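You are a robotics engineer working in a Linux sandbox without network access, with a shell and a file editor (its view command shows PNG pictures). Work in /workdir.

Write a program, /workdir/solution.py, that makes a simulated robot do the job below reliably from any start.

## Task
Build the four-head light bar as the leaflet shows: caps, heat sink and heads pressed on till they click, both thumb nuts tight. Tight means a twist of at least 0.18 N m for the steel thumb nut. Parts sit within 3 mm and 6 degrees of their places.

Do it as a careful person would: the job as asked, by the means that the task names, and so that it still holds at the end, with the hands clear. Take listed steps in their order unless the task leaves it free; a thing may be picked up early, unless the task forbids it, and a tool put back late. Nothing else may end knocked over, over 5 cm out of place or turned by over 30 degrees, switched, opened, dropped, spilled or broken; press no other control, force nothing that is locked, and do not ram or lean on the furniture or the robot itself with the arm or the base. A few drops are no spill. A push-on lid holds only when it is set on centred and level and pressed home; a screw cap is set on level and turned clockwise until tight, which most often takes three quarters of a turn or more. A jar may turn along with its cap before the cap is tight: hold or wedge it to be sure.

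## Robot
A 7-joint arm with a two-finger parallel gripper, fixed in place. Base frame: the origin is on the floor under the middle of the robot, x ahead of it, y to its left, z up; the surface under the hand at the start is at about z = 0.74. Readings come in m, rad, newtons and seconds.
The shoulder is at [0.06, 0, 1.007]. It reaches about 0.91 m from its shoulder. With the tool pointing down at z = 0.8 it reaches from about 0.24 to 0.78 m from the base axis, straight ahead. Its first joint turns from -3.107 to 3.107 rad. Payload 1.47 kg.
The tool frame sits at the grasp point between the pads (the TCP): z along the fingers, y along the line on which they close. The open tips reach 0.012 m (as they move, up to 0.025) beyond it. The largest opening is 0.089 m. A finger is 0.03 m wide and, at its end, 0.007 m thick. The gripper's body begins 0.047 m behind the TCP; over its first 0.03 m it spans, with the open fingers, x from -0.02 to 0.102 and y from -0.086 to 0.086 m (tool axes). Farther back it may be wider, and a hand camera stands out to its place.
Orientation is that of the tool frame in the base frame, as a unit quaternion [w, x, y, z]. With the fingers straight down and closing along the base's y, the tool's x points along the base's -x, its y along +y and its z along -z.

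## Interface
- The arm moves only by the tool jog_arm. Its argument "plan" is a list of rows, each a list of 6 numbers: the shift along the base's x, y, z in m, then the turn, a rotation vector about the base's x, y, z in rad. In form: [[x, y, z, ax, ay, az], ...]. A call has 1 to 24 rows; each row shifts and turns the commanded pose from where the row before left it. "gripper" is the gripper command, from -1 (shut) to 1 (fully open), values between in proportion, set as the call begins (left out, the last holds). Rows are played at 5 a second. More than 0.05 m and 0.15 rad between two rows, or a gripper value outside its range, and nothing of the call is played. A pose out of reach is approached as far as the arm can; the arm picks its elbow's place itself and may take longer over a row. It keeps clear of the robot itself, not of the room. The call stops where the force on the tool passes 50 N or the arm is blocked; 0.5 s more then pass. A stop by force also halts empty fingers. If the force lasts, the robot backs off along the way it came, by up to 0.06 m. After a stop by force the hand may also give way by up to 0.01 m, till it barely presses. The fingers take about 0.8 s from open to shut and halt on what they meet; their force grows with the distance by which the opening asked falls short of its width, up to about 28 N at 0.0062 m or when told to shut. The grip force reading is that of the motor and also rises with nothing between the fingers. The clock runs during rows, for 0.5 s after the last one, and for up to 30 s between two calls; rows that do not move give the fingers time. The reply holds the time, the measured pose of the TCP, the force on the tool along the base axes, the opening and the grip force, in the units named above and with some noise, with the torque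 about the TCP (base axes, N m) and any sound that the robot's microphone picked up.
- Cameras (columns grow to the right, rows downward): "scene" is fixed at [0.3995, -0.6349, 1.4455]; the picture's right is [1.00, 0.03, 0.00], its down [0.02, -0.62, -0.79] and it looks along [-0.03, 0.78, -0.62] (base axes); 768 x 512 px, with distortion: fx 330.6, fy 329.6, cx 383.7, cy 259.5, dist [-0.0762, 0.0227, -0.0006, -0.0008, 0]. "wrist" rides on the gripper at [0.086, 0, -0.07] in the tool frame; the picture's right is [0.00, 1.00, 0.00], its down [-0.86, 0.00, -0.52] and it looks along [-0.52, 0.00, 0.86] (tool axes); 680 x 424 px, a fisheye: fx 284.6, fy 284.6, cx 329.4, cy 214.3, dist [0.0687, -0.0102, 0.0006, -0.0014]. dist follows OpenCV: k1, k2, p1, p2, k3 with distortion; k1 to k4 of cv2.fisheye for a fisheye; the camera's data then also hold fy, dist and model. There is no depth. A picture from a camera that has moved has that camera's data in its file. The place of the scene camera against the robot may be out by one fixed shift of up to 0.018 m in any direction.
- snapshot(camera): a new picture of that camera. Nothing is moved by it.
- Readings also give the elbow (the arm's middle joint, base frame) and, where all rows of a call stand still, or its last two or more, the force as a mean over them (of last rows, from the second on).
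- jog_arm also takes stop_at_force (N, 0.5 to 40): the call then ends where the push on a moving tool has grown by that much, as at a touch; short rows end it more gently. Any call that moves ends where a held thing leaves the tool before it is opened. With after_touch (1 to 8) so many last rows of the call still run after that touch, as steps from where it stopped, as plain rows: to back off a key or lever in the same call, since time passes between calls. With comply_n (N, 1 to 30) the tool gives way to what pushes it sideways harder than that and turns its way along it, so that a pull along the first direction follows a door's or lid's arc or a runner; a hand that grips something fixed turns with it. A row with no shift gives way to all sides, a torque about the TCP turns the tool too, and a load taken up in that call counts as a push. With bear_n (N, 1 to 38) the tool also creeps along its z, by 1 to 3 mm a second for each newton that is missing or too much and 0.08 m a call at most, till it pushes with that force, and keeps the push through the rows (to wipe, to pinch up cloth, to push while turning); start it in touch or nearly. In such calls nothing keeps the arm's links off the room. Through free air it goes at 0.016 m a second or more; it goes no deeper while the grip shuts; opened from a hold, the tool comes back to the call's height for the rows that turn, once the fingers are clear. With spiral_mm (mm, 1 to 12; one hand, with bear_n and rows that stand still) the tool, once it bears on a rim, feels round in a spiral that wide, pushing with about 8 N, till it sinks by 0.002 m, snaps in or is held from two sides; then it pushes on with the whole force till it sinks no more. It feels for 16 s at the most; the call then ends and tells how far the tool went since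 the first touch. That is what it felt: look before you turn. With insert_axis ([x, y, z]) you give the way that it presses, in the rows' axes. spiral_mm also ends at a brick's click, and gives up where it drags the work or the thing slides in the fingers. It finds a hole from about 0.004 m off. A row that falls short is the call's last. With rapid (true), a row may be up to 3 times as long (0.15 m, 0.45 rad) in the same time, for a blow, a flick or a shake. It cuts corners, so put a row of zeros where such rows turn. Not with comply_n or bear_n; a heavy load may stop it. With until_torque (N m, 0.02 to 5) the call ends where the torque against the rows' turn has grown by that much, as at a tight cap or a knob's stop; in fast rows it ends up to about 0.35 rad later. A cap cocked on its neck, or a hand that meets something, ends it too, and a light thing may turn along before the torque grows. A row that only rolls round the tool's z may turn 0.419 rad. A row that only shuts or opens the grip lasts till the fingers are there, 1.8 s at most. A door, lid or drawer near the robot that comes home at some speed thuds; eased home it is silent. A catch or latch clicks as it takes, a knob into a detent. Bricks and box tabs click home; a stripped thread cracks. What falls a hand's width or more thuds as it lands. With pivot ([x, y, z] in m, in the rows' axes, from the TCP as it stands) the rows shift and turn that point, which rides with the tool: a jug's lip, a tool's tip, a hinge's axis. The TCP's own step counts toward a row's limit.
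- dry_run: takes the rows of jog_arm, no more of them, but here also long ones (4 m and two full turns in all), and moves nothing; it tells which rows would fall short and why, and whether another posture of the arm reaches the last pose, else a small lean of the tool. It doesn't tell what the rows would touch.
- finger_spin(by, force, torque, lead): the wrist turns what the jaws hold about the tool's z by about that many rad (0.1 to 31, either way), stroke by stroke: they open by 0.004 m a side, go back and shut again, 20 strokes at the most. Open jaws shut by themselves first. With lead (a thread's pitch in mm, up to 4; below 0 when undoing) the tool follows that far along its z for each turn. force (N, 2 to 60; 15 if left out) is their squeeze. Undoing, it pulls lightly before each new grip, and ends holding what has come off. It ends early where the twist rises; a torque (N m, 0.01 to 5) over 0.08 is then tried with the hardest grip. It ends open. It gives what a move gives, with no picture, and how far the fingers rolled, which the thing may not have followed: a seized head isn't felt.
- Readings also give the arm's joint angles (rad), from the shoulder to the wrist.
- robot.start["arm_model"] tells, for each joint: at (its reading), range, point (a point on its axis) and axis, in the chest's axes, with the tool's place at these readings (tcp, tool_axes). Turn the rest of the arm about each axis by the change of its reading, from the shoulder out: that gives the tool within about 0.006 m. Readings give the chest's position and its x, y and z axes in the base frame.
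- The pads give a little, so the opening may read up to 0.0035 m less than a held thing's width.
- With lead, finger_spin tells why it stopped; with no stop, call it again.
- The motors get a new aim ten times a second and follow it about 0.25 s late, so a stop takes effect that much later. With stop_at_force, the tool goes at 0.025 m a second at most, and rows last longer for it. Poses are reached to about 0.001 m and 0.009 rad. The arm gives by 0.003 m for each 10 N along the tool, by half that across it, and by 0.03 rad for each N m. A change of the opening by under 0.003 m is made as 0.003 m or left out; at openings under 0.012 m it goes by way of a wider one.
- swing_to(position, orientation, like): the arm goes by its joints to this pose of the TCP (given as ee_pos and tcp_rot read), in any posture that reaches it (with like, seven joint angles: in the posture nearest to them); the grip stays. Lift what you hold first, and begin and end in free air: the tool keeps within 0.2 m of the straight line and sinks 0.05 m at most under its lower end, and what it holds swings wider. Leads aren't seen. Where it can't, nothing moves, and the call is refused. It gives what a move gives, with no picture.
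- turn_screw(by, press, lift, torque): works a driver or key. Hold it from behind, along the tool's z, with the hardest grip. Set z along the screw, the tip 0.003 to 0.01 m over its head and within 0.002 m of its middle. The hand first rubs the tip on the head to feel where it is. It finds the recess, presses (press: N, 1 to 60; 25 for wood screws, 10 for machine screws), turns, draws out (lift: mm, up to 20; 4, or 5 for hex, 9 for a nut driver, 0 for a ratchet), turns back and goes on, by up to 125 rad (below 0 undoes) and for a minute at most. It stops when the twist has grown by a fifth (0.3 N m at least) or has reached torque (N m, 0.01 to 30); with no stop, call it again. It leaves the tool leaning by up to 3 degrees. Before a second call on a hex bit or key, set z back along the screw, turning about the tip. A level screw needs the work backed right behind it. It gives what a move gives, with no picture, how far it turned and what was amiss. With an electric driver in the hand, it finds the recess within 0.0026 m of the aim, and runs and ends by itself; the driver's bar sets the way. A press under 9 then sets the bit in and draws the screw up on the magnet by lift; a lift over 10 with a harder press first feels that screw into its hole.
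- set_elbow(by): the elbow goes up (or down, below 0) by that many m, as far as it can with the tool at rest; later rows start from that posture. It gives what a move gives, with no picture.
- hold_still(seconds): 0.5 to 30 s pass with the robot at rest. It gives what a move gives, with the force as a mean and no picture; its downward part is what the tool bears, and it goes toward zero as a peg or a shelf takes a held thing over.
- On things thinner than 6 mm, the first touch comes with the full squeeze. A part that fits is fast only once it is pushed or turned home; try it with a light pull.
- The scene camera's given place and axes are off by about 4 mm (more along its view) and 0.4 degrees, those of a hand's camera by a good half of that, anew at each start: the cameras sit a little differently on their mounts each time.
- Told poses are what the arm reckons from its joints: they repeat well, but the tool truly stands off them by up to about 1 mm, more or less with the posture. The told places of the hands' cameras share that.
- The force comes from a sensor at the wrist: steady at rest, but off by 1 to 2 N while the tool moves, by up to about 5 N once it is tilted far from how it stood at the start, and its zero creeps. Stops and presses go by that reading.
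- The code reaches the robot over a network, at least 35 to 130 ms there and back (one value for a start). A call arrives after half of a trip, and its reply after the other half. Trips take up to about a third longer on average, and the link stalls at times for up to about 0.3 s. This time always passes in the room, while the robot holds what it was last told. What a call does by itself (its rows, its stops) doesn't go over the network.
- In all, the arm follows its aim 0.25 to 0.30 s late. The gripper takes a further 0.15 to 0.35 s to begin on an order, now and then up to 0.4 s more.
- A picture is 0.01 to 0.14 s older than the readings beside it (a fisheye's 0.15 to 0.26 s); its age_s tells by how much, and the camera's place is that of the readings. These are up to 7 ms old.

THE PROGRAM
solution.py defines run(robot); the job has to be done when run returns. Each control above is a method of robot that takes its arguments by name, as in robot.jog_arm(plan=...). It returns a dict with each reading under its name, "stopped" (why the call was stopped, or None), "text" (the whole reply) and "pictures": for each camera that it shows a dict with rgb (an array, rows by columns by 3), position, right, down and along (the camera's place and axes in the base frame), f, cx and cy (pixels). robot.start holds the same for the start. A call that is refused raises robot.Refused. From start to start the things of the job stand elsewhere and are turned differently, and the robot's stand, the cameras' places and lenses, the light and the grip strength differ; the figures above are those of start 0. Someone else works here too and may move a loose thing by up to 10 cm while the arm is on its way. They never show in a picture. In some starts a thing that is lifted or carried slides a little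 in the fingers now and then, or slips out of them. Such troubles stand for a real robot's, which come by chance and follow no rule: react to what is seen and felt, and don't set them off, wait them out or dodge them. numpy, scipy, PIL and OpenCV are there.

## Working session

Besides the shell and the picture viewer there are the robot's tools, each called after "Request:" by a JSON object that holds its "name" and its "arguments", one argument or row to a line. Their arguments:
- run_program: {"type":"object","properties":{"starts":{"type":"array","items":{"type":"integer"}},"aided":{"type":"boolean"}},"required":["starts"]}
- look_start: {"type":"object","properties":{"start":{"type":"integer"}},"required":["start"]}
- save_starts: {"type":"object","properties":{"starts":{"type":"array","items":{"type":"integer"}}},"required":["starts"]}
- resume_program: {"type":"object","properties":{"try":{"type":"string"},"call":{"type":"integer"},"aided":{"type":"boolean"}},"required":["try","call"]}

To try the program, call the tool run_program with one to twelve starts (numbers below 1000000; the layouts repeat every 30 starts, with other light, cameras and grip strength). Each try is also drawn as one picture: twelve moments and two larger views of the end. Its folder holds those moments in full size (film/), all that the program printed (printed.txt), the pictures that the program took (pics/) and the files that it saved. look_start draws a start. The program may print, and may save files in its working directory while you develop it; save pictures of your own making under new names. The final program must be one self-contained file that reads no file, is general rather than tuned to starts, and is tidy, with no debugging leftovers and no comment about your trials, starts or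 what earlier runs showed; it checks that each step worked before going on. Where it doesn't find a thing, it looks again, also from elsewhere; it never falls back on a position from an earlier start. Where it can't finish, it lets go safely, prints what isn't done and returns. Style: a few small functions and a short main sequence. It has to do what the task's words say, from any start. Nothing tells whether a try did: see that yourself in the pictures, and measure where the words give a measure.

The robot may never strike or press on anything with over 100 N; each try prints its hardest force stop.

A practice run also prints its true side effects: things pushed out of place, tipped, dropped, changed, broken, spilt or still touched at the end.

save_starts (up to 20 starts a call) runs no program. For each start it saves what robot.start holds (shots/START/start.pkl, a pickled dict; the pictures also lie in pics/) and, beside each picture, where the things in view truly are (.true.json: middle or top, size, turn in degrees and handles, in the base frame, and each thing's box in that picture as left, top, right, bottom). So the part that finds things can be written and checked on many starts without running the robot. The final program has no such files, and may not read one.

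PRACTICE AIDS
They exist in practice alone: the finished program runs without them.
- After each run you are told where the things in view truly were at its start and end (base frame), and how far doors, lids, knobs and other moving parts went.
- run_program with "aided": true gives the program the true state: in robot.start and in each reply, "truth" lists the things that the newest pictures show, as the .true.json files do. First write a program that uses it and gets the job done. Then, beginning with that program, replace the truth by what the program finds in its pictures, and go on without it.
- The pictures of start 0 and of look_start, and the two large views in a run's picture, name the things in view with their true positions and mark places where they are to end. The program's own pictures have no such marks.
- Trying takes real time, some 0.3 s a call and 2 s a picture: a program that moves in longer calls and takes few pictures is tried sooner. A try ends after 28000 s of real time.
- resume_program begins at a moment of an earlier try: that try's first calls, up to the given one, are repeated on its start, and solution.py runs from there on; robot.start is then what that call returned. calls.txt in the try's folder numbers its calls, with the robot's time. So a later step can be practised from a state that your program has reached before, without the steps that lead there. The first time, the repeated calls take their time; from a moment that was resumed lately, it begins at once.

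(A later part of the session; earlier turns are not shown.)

```bash
cd /workdir; for r in 012_start16 013_start16 014_start16; do echo == $r; cut -c1-400 runs/$r/printed.txt | tail -45; done; tail -40 runs/014_start16/solution.py; tail -45 runs/015_start30/solution.py
```

```text
== 012_start16
[329/258] closed rel [   6.8 -156.    29.1] F [-0.3  0.2 -0.6] gap 0.0139 stopped None {"joints allow a turn about the tool's z of": [3.142, -4.189]}
[336/273] in hand [-1.08  0.08  0.14] 0.0 0.55 free [-1.85  0.1   1.15] [-0. -0. -0.] 0.56
[336/273] bar refit [ 0.26 -0.02  0.  ] 0.85
[338/275] miss [0.07 0.08 0.55] [-0.0002  0.0042 -0.0002]
[339/279] down 16 6 rel [-103.2   39.6  107.9] F [-0.3  0.4  0.8] gap 0.0139 stopped stopped in row 4: the force on the tool changed by as much as was asked; the commanded pose now lies on the row's line, as far along as the tool got {"joints allow a turn about the tool's z of": [2.793, -3.491], 'stopped in row 4': "the force on the tool changed by as much as was asked; the commanded pose now lies
[339/279]    foot [-103.5   38.    78.7]
[342/294] spiral rel [-103.5   37.5  100.4] F [-1.1 -0.2  3.7] gap 0.0139 stopped stopped in row 3: it sank and bears again, or is held from two sides; the commanded pose is now the measured one {"joints allow a turn about the tool's z of": [2.793, -3.491], 'the tool went since the first touch': [-0.0017, 0.0003, -0.0071], 'stopped in row 3': 'it sank and bears again, or is held from two sides; th
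[342/294] [-103.8   35.9   71.2]
[344/301] down 16 15 rel [-103.4   37.5   99.1] F [-0.7 -0.3  0. ] gap 0.0139 stopped stopped in row 4: the force on the tool changed by as much as was asked; the commanded pose now lies on the row's line, as far along as the tool got {"joints allow a turn about the tool's z of": [2.793, -3.491], 'heard': 'snap', 'stopped in row 4': "the force on the tool changed by as much as was asked; the comma
[344/301]    foot [-103.7   35.9   69.9]
[346/311] down 16 25 rel [-103.2   39.3   95.2] F [-1.3 -0.2  0.1] gap 0.0136 stopped stopped in row 6: the force on the tool changed by as much as was asked; the commanded pose now lies on the row's line, as far along as the tool got {"joints allow a turn about the tool's z of": [2.793, -3.491], 'stopped in row 6': "the force on the tool changed by as much as was asked; the commanded pose now lie
[346/311]    foot [-103.5   37.7   65.9]
[347/318] open rel [-104.1   38.    95.4] F [-0.2 -0.2 -0.6] gap 0.0216 stopped None {"joints allow a turn about the tool's z of": [2.793, -3.491]}
[349/325] [('white spacer sleeve', [-103.9, 37.7, 54.2], 0), ('white spacer sleeve', [103.1, -36.3, 54.2], 0), ('white spacer sleeve', [103.1, 37.7, 54.2], 0), ('white spacer sleeve', [-103.9, -36.3, 54.2], 0), ('tilt motor', [103.1, 0.7, 58.2], 0), ('tilt motor', [-103.9, 0.7, 58.2], 0), ('blue stud cap', [-103.9, -36.3, 77.2], 0), ('blue stud cap', [-103.9, 37.7, 77.2], 0)]
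[355/335] cap fit [-0.66 -0.14 -0.  ] -0.0 1.0
[359/338] down rel [  81.9 -157.7   28.4] F [-0.5 -0.2 -0.6] gap 0.0296 stopped None {"joints allow a turn about the tool's z of": [3.665, -3.665]}
[360/339] closed rel [  81.7 -157.6   29.4] F [-0.1  0.2 -0.5] gap 0.0136 stopped None {"joints allow a turn about the tool's z of": [3.665, -3.665]}
[366/351] in hand [-1.1   1.03  0.01] -0.0 0.48 free [-1.25  1.05  0.19] [0. 0. 0.] 0.48
[366/351] bar refit [ 0.02 -0.26  0.  ] 0.89
[367/352] miss [-0.03 -0.3   0.  ] [-0.     -0.      0.0002]
[369/358] down 16 6 rel [103.3 -36.2 100.7] F [-1.3  0.   0.5] gap 0.0136 stopped stopped in row 6: the force on the tool changed by as much as was asked; the commanded pose now lies on the row's line, as far along as the tool got {"joints allow a turn about the tool's z of": [3.142, -2.793], 'stopped in row 6': "the force on the tool changed by as much as was asked; the commanded pose now lies on
[369/358]    foot [103.7 -37.7  71.3]
[370/364] down 16 15 rel [103.4 -36.5  99.1] F [-3.3 -0.2  1.3] gap 0.0136 stopped stopped in row 4: the force on the tool changed by as much as was asked; the commanded pose now lies on the row's line, as far along as the tool got {"joints allow a turn about the tool's z of": [3.142, -2.793], 'heard': 'snap', 'stopped in row 4': "the force on the tool changed by as much as was asked; the commande
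[370/364]    foot [103.8 -38.1  69.7]
[372/373] down 16 25 rel [103.4 -34.4  95.1] F [-0.6  0.2  0.1] gap 0.0136 stopped stopped in row 6: the force on the tool changed by as much as was asked; the commanded pose now lies on the row's line, as far along as the tool got {"joints allow a turn about the tool's z of": [3.142, -2.793], 'stopped in row 6': "the force on the tool changed by as much as was asked; the commanded pose now lies o
[372/373]    foot [103.8 -35.8  65.7]
[373/380] open rel [103.6 -35.3  95.2] F [-0.2  0.1  0. ] gap 0.0216 stopped None {"joints allow a turn about the tool's z of": [3.142, -2.793]}
[376/386] [('white spacer sleeve', [-103.9, 37.7, 54.2], 0), ('white spacer sleeve', [103.1, -36.3, 54.2], 0), ('white spacer sleeve', [103.1, 37.7, 54.2], 0), ('white spacer sleeve', [-103.9, -36.3, 54.2], 0), ('tilt motor', [103.1, 0.7, 58.2], 0), ('tilt motor', [-103.9, 0.7, 58.2], 0), ('blue stud cap', [-103.9, -36.3, 77.2], 0), ('blue stud cap', [-103.9, 37.7, 77.2], 0), ('blue stud cap', [10
[382/395] cap fit [-0.41  0.49 -0.  ] -0.0 0.79
[386/398] down rel [337.   88.3  29.4] F [-0.5 -0.1 -0.5] gap 0.0296 stopped None {"joints allow a turn about the tool's z of": [2.443, -4.712]}
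[387/400] closed rel [337.   88.4  29.5] F [-0.4 -0.  -0.4] gap 0.0139 stopped None {"joints allow a turn about the tool's z of": [2.443, -4.712]}
[394/414] in hand [-1.59 -0.25  0.06] 0.0 0.55 free [-1.96 -0.23  0.55] [ 0.     0.001 -0.   ] 0.55
[394/414] bar refit [ 0.01 -0.23  0.  ] 0.77
[395/415] miss [-0.32  0.41  0.03] [-0.0034  0.0006 -0.0018]
[396/417] miss [-0.12  0.37  0.03] [-0.0034  0.0026 -0.0018]
[397/421] down 16 6 rel [103.9  39.4 108. ] F [-0.8  0.6  0.7] gap 0.0139 stopped stopped in row 4: the force on the tool changed by as much as was asked; the commanded pose now lies on the row's line, as far along as the tool got {"joints allow a turn about the tool's z of": [3.142, -2.967], 'stopped in row 4': "the force on the tool changed by as much as was asked; the commanded pose now lies on
[397/421]    foot [103.7  37.4  78.4]
[402/446] spiral rel [103.1  37.  100.5] F [-0.6 -0.1  4.2] gap 0.0139 stopped stopped in row 3: it sank and bears again, or is held from two sides; the commanded pose is now the measured one {"joints allow a turn about the tool's z of": [3.142, -2.967], 'the tool went since the first touch': [-0.0027, 0.0012, -0.0071], 'stopped in row 3': 'it sank and bears again, or is held from two sides; the c
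[402/446] [103.3  35.1  70.9]
[404/453] down 16 15 rel [103.4  37.3  99.3] F [-0.5  0.3 -0.1] gap 0.0139 stopped stopped in row 5: the force on the tool changed by as much as was asked; the commanded pose now lies on the row's line, as far along as the tool got {"joints allow a turn about the tool's z of": [3.142, -2.967], 'heard': 'snap', 'stopped in row 5': "the force on the tool changed by as much as was asked; the commande
[404/453]    foot [103.6  35.4  69.7]
[406/463] down 16 25 rel [103.2  39.   95.3] F [-0.5  0.1 -0.2] gap 0.0136 stopped stopped in row 6: the force on the tool changed by as much as was asked; the commanded pose now lies on the row's line, as far along as the tool got {"joints allow a turn about the tool's z of": [3.142, -2.967], 'stopped in row 6': "the force on the tool changed by as much as was asked; the commanded pose now lies o
[406/463]    foot [103.4  37.2  65.7]
[407/469] open rel [102.5  37.7  95.6] F [-0.  -0.2 -0.4] gap 0.0224 stopped None {"joints allow a turn about the tool's z of": [3.142, -2.967]}
[409/475] [('white spacer sleeve', [-103.9, 37.7, 54.2], 0), ('white spacer sleeve', [103.1, -36.3, 54.2], 0), ('white spacer sleeve', [104.1, 37.7, 54.2], 0), ('white spacer sleeve', [-103.9, -36.3, 54.2], 0), ('tilt motor', [103.1, 0.7, 58.2], 0), ('tilt motor', [-103.9, 0.7, 58.2], 0), ('blue stud cap', [-103.9, -36.3, 77.2], 0), ('blue stud cap', [-103.9, 37.7, 77.2], 0), ('blue stud cap', [10
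== 013_start16
[433/31] bar refit [ 0.09 -0.05  0.  ] 0.72
[434/33] miss [-0.94  0.01 -0.36] [-0.0003  0.0026 -0.0019]
[435/34] miss [ 0.31  0.31 -0.33] [ 0.0016 -0.0054 -0.0019]
[436/36] miss [ 0.57 -0.24  0.4 ] [-0.0003  0.0005  0.0081]
[438/41] down 12 6 rel [-0.0, -21.1, 73.2] F [-0.4  0.4 -0.2] gap 0.0496 stopped in row 6: touch {}
[438/41]    foot [-0.1 -0.1 47.6]
[439/48] down 8 10 rel [-0.0, -21.1, 73.2] F [-0.5  0.4 -0.3] gap 0.0496 stopped in row 5: touch {}
[439/48]    foot [-0.1 -0.1 47.6]
[440/52] open rel [-0.0, -21.1, 73.2] F [-0.4  0.2 -0.7] gap 0.0544  {}
[443/56] [('small control board', [0.1, 0.7, 54.2], 0)]
[448/64] heat sink fit [-1.46 -0.27  0.  ] 0.003 0.99
[452/67] down rel [15.7, -117.1, 35.0] F [-0.4 -0.1 -0.8] gap 0.0396  {}
[454/69] closed rel [15.8, -117.2, 34.9] F [-0.5 -0.  -0.7] gap 0.024  {}
[459/79] in hand [-0.51  0.47 -0.47] 0.0023 0.74 free [-0.24  0.48 -0.85] [-0.002  0.004  0.002] 0.73
[459/79] bar refit [ 0.24 -0.27  0.  ] 0.74
[460/81] miss [0.93 0.7  0.27] [ 0.0031  0.0033 -0.0069]
[461/82] miss [-0.57 -0.25  0.27] [-0.003  -0.0067  0.0031]
[462/84] miss [-0.47  0.1  -0.83] [0.0031 0.0033 0.0031]
[464/88] down 14 6 rel [-0.5, -0.0, 87.7] F [-0.7  0.3  0.2] gap 0.024 stopped in row 6: touch {}
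[464/88]    foot [-0.3  0.2 53.3]
[466/94] down 8 10 rel [-0.5, -0.0, 87.7] F [-1.2 -0.1  0. ] gap 0.024 stopped in row 6: touch {}
[466/94]    foot [-0.3  0.2 53.3]
[471/126] spiral rel [1.5, -2.1, 88.0] F [-2.4 -0.2  4.8] gap 0.024 stopped in row 3: it sank and bears again, or is held from two sides {'the tool went since the first touch': [-0.0019, -0.0018, 0.0001]}
[471/126] [ 1.4 -1.5 53.6]
[473/135] down 8 15 rel [1.3, -0.8, 87.9] F [-1.   1.   1.5] gap 0.024 stopped in row 6: touch {}
[473/135]    foot [ 1.2 -0.1 53.5]
[475/146] down 8 20 rel [1.2, -0.8, 87.5] F [-6.5  0.3 15.7] gap 0.024  {}
[475/146]    foot [ 1.1  0.  53.1]
[477/151] open rel [0.8, -0.3, 87.4] F [-0.6 -0.1 -0.5] gap 0.0287  {'heard': 'snap'}
[479/156] [('small control board', [0.1, 0.7, 54.2], 0), ('heat sink', [0.1, 0.7, 61.2], 0)]
[486/164] cover fit [-1.18 -0.16  0.  ] -0.007 0.61
[489/169] down rel [68.0, 175.4, 79.3] F [-0.4  0.1 -0.5] gap 0.0541  {}
[491/171] closed rel [67.9, 175.3, 79.6] F [-1.  -0.1 -0. ] gap 0.0399  {}
[493/176] weight [-0.3, 0.0, -3.4]
[499/191] in hand [ 0.28 -0.55 -1.46] -0.0004 0.61 free [ 0.56 -0.64 -1.48] [ 0.001 -0.004 -0.001] 0.61
[499/191] bar refit [0. 0. 0.] 0.0
[500/195] miss [ 0.03  0.42 -0.04] [ 0.002  -0.002   0.0028]
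[501/199] miss [-0.55  0.49 -0.04] [-0.008   0.004   0.0028]
[501/203] miss [ 0.12 -0.68  0.26] [ 0.002  -0.002  -0.0052]
[503/211] down 30 6 rel [0.3, -0.2, 115.9] F [-1.7  0.3 -2.3] gap 0.0399 stopped in row 6: touch {}
[503/211]    foot [ 0.2  0.1 37.8]
[505/218] down 8 10 rel [0.3, -0.1, 115.9] F [-1.3  0.2 -1.9] gap 0.0399 stopped in row 4: touch {}
[505/218]    foot [ 0.1  0.1 37.8]
[506/221] open rel [0.4, -0.5, 115.9] F [-0.4  0.3 -1.3] gap 0.0476  {}
[508/225] [('long bar cover', [0.1, 0.7, 72.2], 0), ('heat sink', [0.1, 0.7, 61.2], 0), ('short bar chassis', [0.1, 0.7, 53.2], 0)]
== 014_start16
chest axes: [[1.0, 0.0, 0.0], [0.0, 1.0, 0.0], [0.0, 0.0, 1.0]]
fingers rolled: 0.0
strokes: 2
stopped: the twist at the wrist rose to the torque asked for
[789/1074] [{'name': 'steel thumb nut', 'centre': [0.492, 0.246, 0.84], 'size': [0.026, 0.026, 0.015], 'yaw': 42.0, 'tilt': 27, 'foot_top_z': [0.825, 0.854]}, {'name': 'steel thumb nut', 'centre': [0.485, -0.158, 0.837], 'size': [0.026, 0.026, 0.015], 'yaw': -155.0, 'tilt': 0, 'foot_top_z': [0.83, 0.845]}]
[791/1076] open rel [208.0, 0.7, 117.0] F [-0.6  0.6 -0.7] gap 0.0343  {}
[793/1081] [('small control board', [0.1, 0.7, 54.2], 0), ('long bar cover', [0.1, 0.7, 72.2], 0), ('heat sink', [0.1, 0.7, 61.2], 0), ('steel thumb nut', [-195.9, 7.7, 100.2], 27), ('steel thumb nut', [208.1, 0.6, 97.2], 0)]
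[800/1092] head fit [-0.71  0.51 -0.  ] 0.002 0.61
[803/1097] down rel [286.0, -4.3, 44.3] F [-1.   0.3 -0.5] gap 0.0665  {}
[805/1100] closed rel [286.2, -4.9, 44.4] F [-0.5  0.5 -0.5] gap 0.05  {}
[811/1120] in hand [-1.4   0.97 -0.49] -0.0106 0.37 free [-0.21  0.68 -0.39] [ 0.008 -0.032 -0.025] 0.45
[811/1120] bar refit [-2.46  1.14  0.  ] 0.18
[812/1125] miss [0.44 0.72 0.11] [-0.0082  0.0056  0.0016]
[813/1130] miss [-0.02 -0.84 -0.  ] [ 0.0018 -0.0024  0.0016]
[814/1134] miss [-0.12  0.55 -0.1 ] [ 0.0018 -0.0004  0.0016]
[815/1142] down 24 6 rel [-155.1, -0.4, 143.1] F [ 0.1  1.  -4.8] gap 0.05 stopped in row 4: touch {}
[815/1142]    foot [-155.8   -0.    98.7]
[818/1154] down 8 10 rel [-154.9, -0.2, 141.9] F [-1.6  1.1 -0.6] gap 0.05 stopped in row 6: touch {}
[818/1154]    foot [-155.6    0.2   97.5]
[819/1166] down 10 15 rel [-155.1, -0.3, 140.3] F [-1.4  0.9 -0.4] gap 0.05 stopped in row 6: touch {}
[819/1166]    foot [-155.8    0.1   95.9]
[822/1179] down 12 20 rel [-155.2, -0.2, 135.7] F [-1.4  0.6 -0.3] gap 0.05 stopped in row 6: touch {'heard': 'snap'}
[822/1179]    foot [-155.9    0.2   91.3]
[823/1189] down 14 28 rel [-155.1, 0.9, 134.3] F [-10.   -2.6  20.6] gap 0.05  {}
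[823/1189]    foot [-155.8    1.5   89.9]
[825/1196] open rel [-155.1, 0.8, 134.3] F [-0.4  0.4  0. ] gap 0.06  {}
[827/1201] [('long bar cover', [0.1, 0.7, 72.2], 0), ('heat sink', [0.1, 0.7, 61.2], 0), ('steel thumb nut', [-195.9, 7.7, 100.2], 27), ('steel thumb nut', [208.1, 0.6, 97.2], 0), ('pixel head', [-155.9, 0.7, 117.2], 1)]
[836/1213] head fit [-0.93  0.18  0.  ] 0.002 0.85
[839/1218] down rel [449.9, -105.9, 44.3] F [-0.4  0.3 -0.6] gap 0.066  {}
[841/1220] closed rel [450.0, -106.0, 44.4] F [-0.6  0.1 -0.5] gap 0.05  {}
[849/1250] in hand [-0.82 -0.04  0.04] 0.0073 0.34 free [0.17 0.18 0.  ] [-0.002 -0.035  0.019] 0.44
[849/1250] bar refit [-0.7   0.71 -0.  ] 0.06
[850/1257] miss [ 0.15 -0.29  0.5 ] [ 0.0001 -0.0025 -0.0009]
[851/1265] down 24 6 rel [-51.6, 0.1, 143.2] F [-0.2  0.8 -4.4] gap 0.05 stopped in row 4: touch {}
[851/1265]    foot [-51.6  -0.4  98.8]
[854/1276] down 8 10 rel [-51.6, 0.2, 141.4] F [-1.5  0.2 -0.7] gap 0.05 stopped in row 6: touch {}
[854/1276]    foot [-51.6  -0.3  97. ]
[855/1287] down 10 15 rel [-51.5, 0.2, 140.1] F [-1.3  0.4 -0.8] gap 0.05 stopped in row 6: touch {}
[855/1287]    foot [-51.5  -0.2  95.7]
[857/1298] down 12 20 rel [-51.9, 0.6, 135.7] F [-7.8 -1.2 14.4] gap 0.05  {'heard': 'snap'}
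[857/1298]    foot [-51.9   0.1  91.3]
[859/1308] down 14 28 rel [-51.7, 3.1, 128.8] F [-8.8 -2.6 25.7] gap 0.05  {}
[859/1308]    foot [-51.6   3.3  84.4]
[861/1321] open rel [-51.6, 3.0, 129.0] F [-1.   0.5 -0.3] gap 0.06  {}
[863/1329] [('long bar cover', [0.1, 0.7, 72.2], 0), ('heat sink', [0.1, 0.7, 61.2], 0), ('steel thumb nut', [-195.9, 7.7, 100.2], 27), ('steel thumb nut', [208.1, 0.6, 97.2], 0), ('pixel head', [-155.9, 0.7, 117.2], 1), ('pixel head', [-51.9, 1.7, 117.2], 2)]
        b2,share=fit([v],BAR_LOOK,s.bar,[.001,.001,0,0,0,0.002],(3,2),[apply(arm.tool@held,x) for x in kind.solids]+list(hide))
        s.say('bar refit',((inverse(s.bar)@b2)[:3,3]*1e3).round(2),round(share,2))
        for _ in range(3):
            arm.line_to(goal(top+3),0.01)
            miss=(inverse(s.bar)@arm.tool@held)[:3,3]*1e3-(xyz[0]+err[0],xyz[1]+err[1],top+3)
            s.say('miss',miss.round(2),turn_between(arm.tool,goal(top+3)).round(4))
            if norm(miss[:2])<0.4: break
        return held
    def foot(s,held): return ((inverse(s.bar)@s.arm.tool@held)[:3,3]*1e3).round(1)
    def down(s,held,mm,force,**kw):
        s.arm.jog([[0,0,-mm*MM/6,0,0,0]]*6,stop_at_force=force,**kw); s.report(f'down {mm} {force}'); s.say('   foot',s.foot(held))
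    def release(s,width,extra=0.008):
        arm=s.arm; arm.set_gap(width*MM+extra); s.report('open'); arm.line_to(shifted(arm.tool,UP*0.06),0.02); s.shot('after')
        s.say([(t['name'],(apply(inverse(s.bar),t['centre'])*1e3).round(1).tolist(),t['tilt']) for t in s.truth if t['centre'][2]>0.78 and t['name'].split()[-1] not in ('sleeve','motor','cap')])
KNOWN={'stopped','text','time_s','ee_pos','tcp_rot','force','moment','finger_gap','grasp_force','joint angles','elbow','chest position','chest axes','pictures','truth','mean force'}
np.set_printoptions(suppress=True)
def tool(xyz,yaw,pitch):
    return upright(xyz,yaw+math.pi)@FINGERS_DOWN@pose(turn=(0,pitch,0))
def resume(robot,f):
    st=pickle.load(open(f,'rb')); now=robot.start
    robot.start=st['start']; L=Lab(robot); L.bar=st['bar']; L.arm.mount=st['mount']; L.arm.jog([STILL]); return L
def run(robot):
    L=resume(robot,'/workdir/tmp/state16.pkl'); arm=L.arm
    for k,(xy,cy,x) in enumerate([((0.33,0.144),0,SCREWS[0]),((0.407,-0.285),-0.7,SCREWS[1])]):
        held=L.pick(NUT,xy,0,cy,26,4)
        held=L.over(NUT,held,(x,0),math.pi/2-cy,SCREW_TOP,use=False)
        L.down(held,12,5)
        for _ in range(5):
            arm.read(robot.finger_spin(by=12,force=15,torque=0.3,lead=1.0 if k==0 else 2.0)); L.report('spin'); print(arm.reply['text']); L.shot('spin')
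            L.say([t for t in L.truth if 'nut' in t['name']])
            if arm.reply['stopped']: break
        L.release(26)
    for xy,yaw,cy,x in [((0.481,-0.237),-175,math.pi/2,POSTS[0]),((0.379,-0.4),-27,0,POSTS[1])]:
        held=L.pick(HEAD,xy,math.radians(yaw),cy,50,22)
        held=L.over(HEAD,held,(x,0),math.pi/2-cy,POST_TOP,use=False)
        L.down(held,24,6); L.down(held,8,10)
        if L.foot(held)[2]>102:
            arm.jog([STILL]*3,bear_n=6,spiral_mm=3); L.report('spiral'); L.say(L.foot(held))
        L.down(held,10,15); L.down(held,12,20); L.down(held,14,28)
        L.release(50,0.01)
    def inhand(s,kind,held,v):
        arm=s.arm; T=arm.tool@held
        T2,share=fit([v],kind.look,T,[.002,.002,0.0003,0,0,0.03 if kind.period else 0],(5,3,2,2))
        T3,share3=fit([v],kind.look,T2,[.002,.002,0.002,0.03,0.03,0.03 if kind.period else 0],(2,2))
        s.say('in hand',(arm.tool[:3,:3].T@(T2-T)[:3,3]*1e3).round(2),round(yaw_of(T2)-yaw_of(T),4),round(share,2),'free',(arm.tool[:3,:3].T@(T3-T)[:3,3]*1e3).round(2),turn_between(T,T3).round(3),round(share3,2))
        return inverse(arm.tool)@T2
    def over(s,kind,held,xyz,yaw,top,err=(0,0),hide=(),use=True):
        """bring the part's foot 3 mm over top"""
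        arm=s.arm
        def goal(z): return s.bar@upright(np.array([xyz[0]+err[0],xyz[1]+err[1],z])*MM,yaw)@inverse(held)
        s.go(goal(top+14),s.bar[2,3]+0.125+norm(held[:3,3]))
        v=s.shot('over'); h2=s.inhand(kind,held,v); held=h2 if use else held
        b2,share=fit([v],BAR_LOOK,s.bar,[.001,.001,0,0,0,0.002],(3,2),[apply(arm.tool@held,x) for x in kind.solids]+list(hide))
        s.say('bar refit',((inverse(s.bar)@b2)[:3,3]*1e3).round(2),round(share,2))
        for _ in range(3):
            arm.line_to(goal(top+3),0.01)
            miss=(inverse(s.bar)@arm.tool@held)[:3,3]*1e3-(xyz[0]+err[0],xyz[1]+err[1],top+3)
            s.say('miss',miss.round(2),turn_between(arm.tool,goal(top+3)).round(4))
            if norm(miss[:2])<0.4: break
        return held
    def foot(s,held): return ((inverse(s.bar)@s.arm.tool@held)[:3,3]*1e3).round(1)
    def down(s,held,mm,force,**kw):
        s.arm.jog([[0,0,-mm*MM/6,0,0,0]]*6,stop_at_force=force,**kw); s.report(f'down {mm} {force}'); s.say('   foot',s.foot(held))
    def release(s,width,extra=0.008):
        arm=s.arm; arm.set_gap(width*MM+extra); s.report('open'); arm.line_to(shifted(arm.tool,UP*0.06),0.02); s.shot('after')
        s.say([(t['name'],(apply(inverse(s.bar),t['centre'])*1e3).round(1).tolist(),t['tilt']) for t in s.truth if t['centre'][2]>0.78 and t['name'].split()[-1] not in ('sleeve','motor','cap')])
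KNOWN={'stopped','text','time_s','ee_pos','tcp_rot','force','moment','finger_gap','grasp_force','joint angles','elbow','chest position','chest axes','pictures','truth','mean force'}
np.set_printoptions(suppress=True)
def tool(xyz,yaw,pitch):
    return upright(xyz,yaw+math.pi)@FINGERS_DOWN@pose(turn=(0,pitch,0))
def resume(robot,f):
    st=pickle.load(open(f,'rb')); now=robot.start
    robot.start=st['start']; L=Lab(robot); L.bar=st['bar']; L.arm.mount=st['mount']; L.arm.jog([STILL]); return L
def run(robot):
    L=Lab(robot); arm=L.arm
    print(time.time())
    bar,share=spot_bar(View(robot.start['pictures']['wrist'],np.eye(4),[apply(arm.tool,x) for x in hand_solids(arm.gap)]))
    L.say(share)
    y=yaw_of(bar)+math.pi/2
    for x,yaw in [(0,-1.57),(0,1.57),(0,0)]:
        L.go(L.aim(apply(bar,(x,0,0.06)),y+yaw,0,0.22),0.91); L.shot('bar')
    for x,yy in [(-.14,-.12),(-.42,-.12),(-.42,.17),(-.14,.17),(.14,.17),(.42,.17),(.42,-.12),(.14,-.12)]:
        b,r,*_=arm.polar(pose(apply(bar,(x,yy,0)))@FINGERS_DOWN)
        arm.swing_to(arm.from_polar(b,np.clip(r-0.05,0.33,0.76),0.97,0,-0.45,0)); L.shot('survey'); L.say(round(r,2))
    print(time.time())
```

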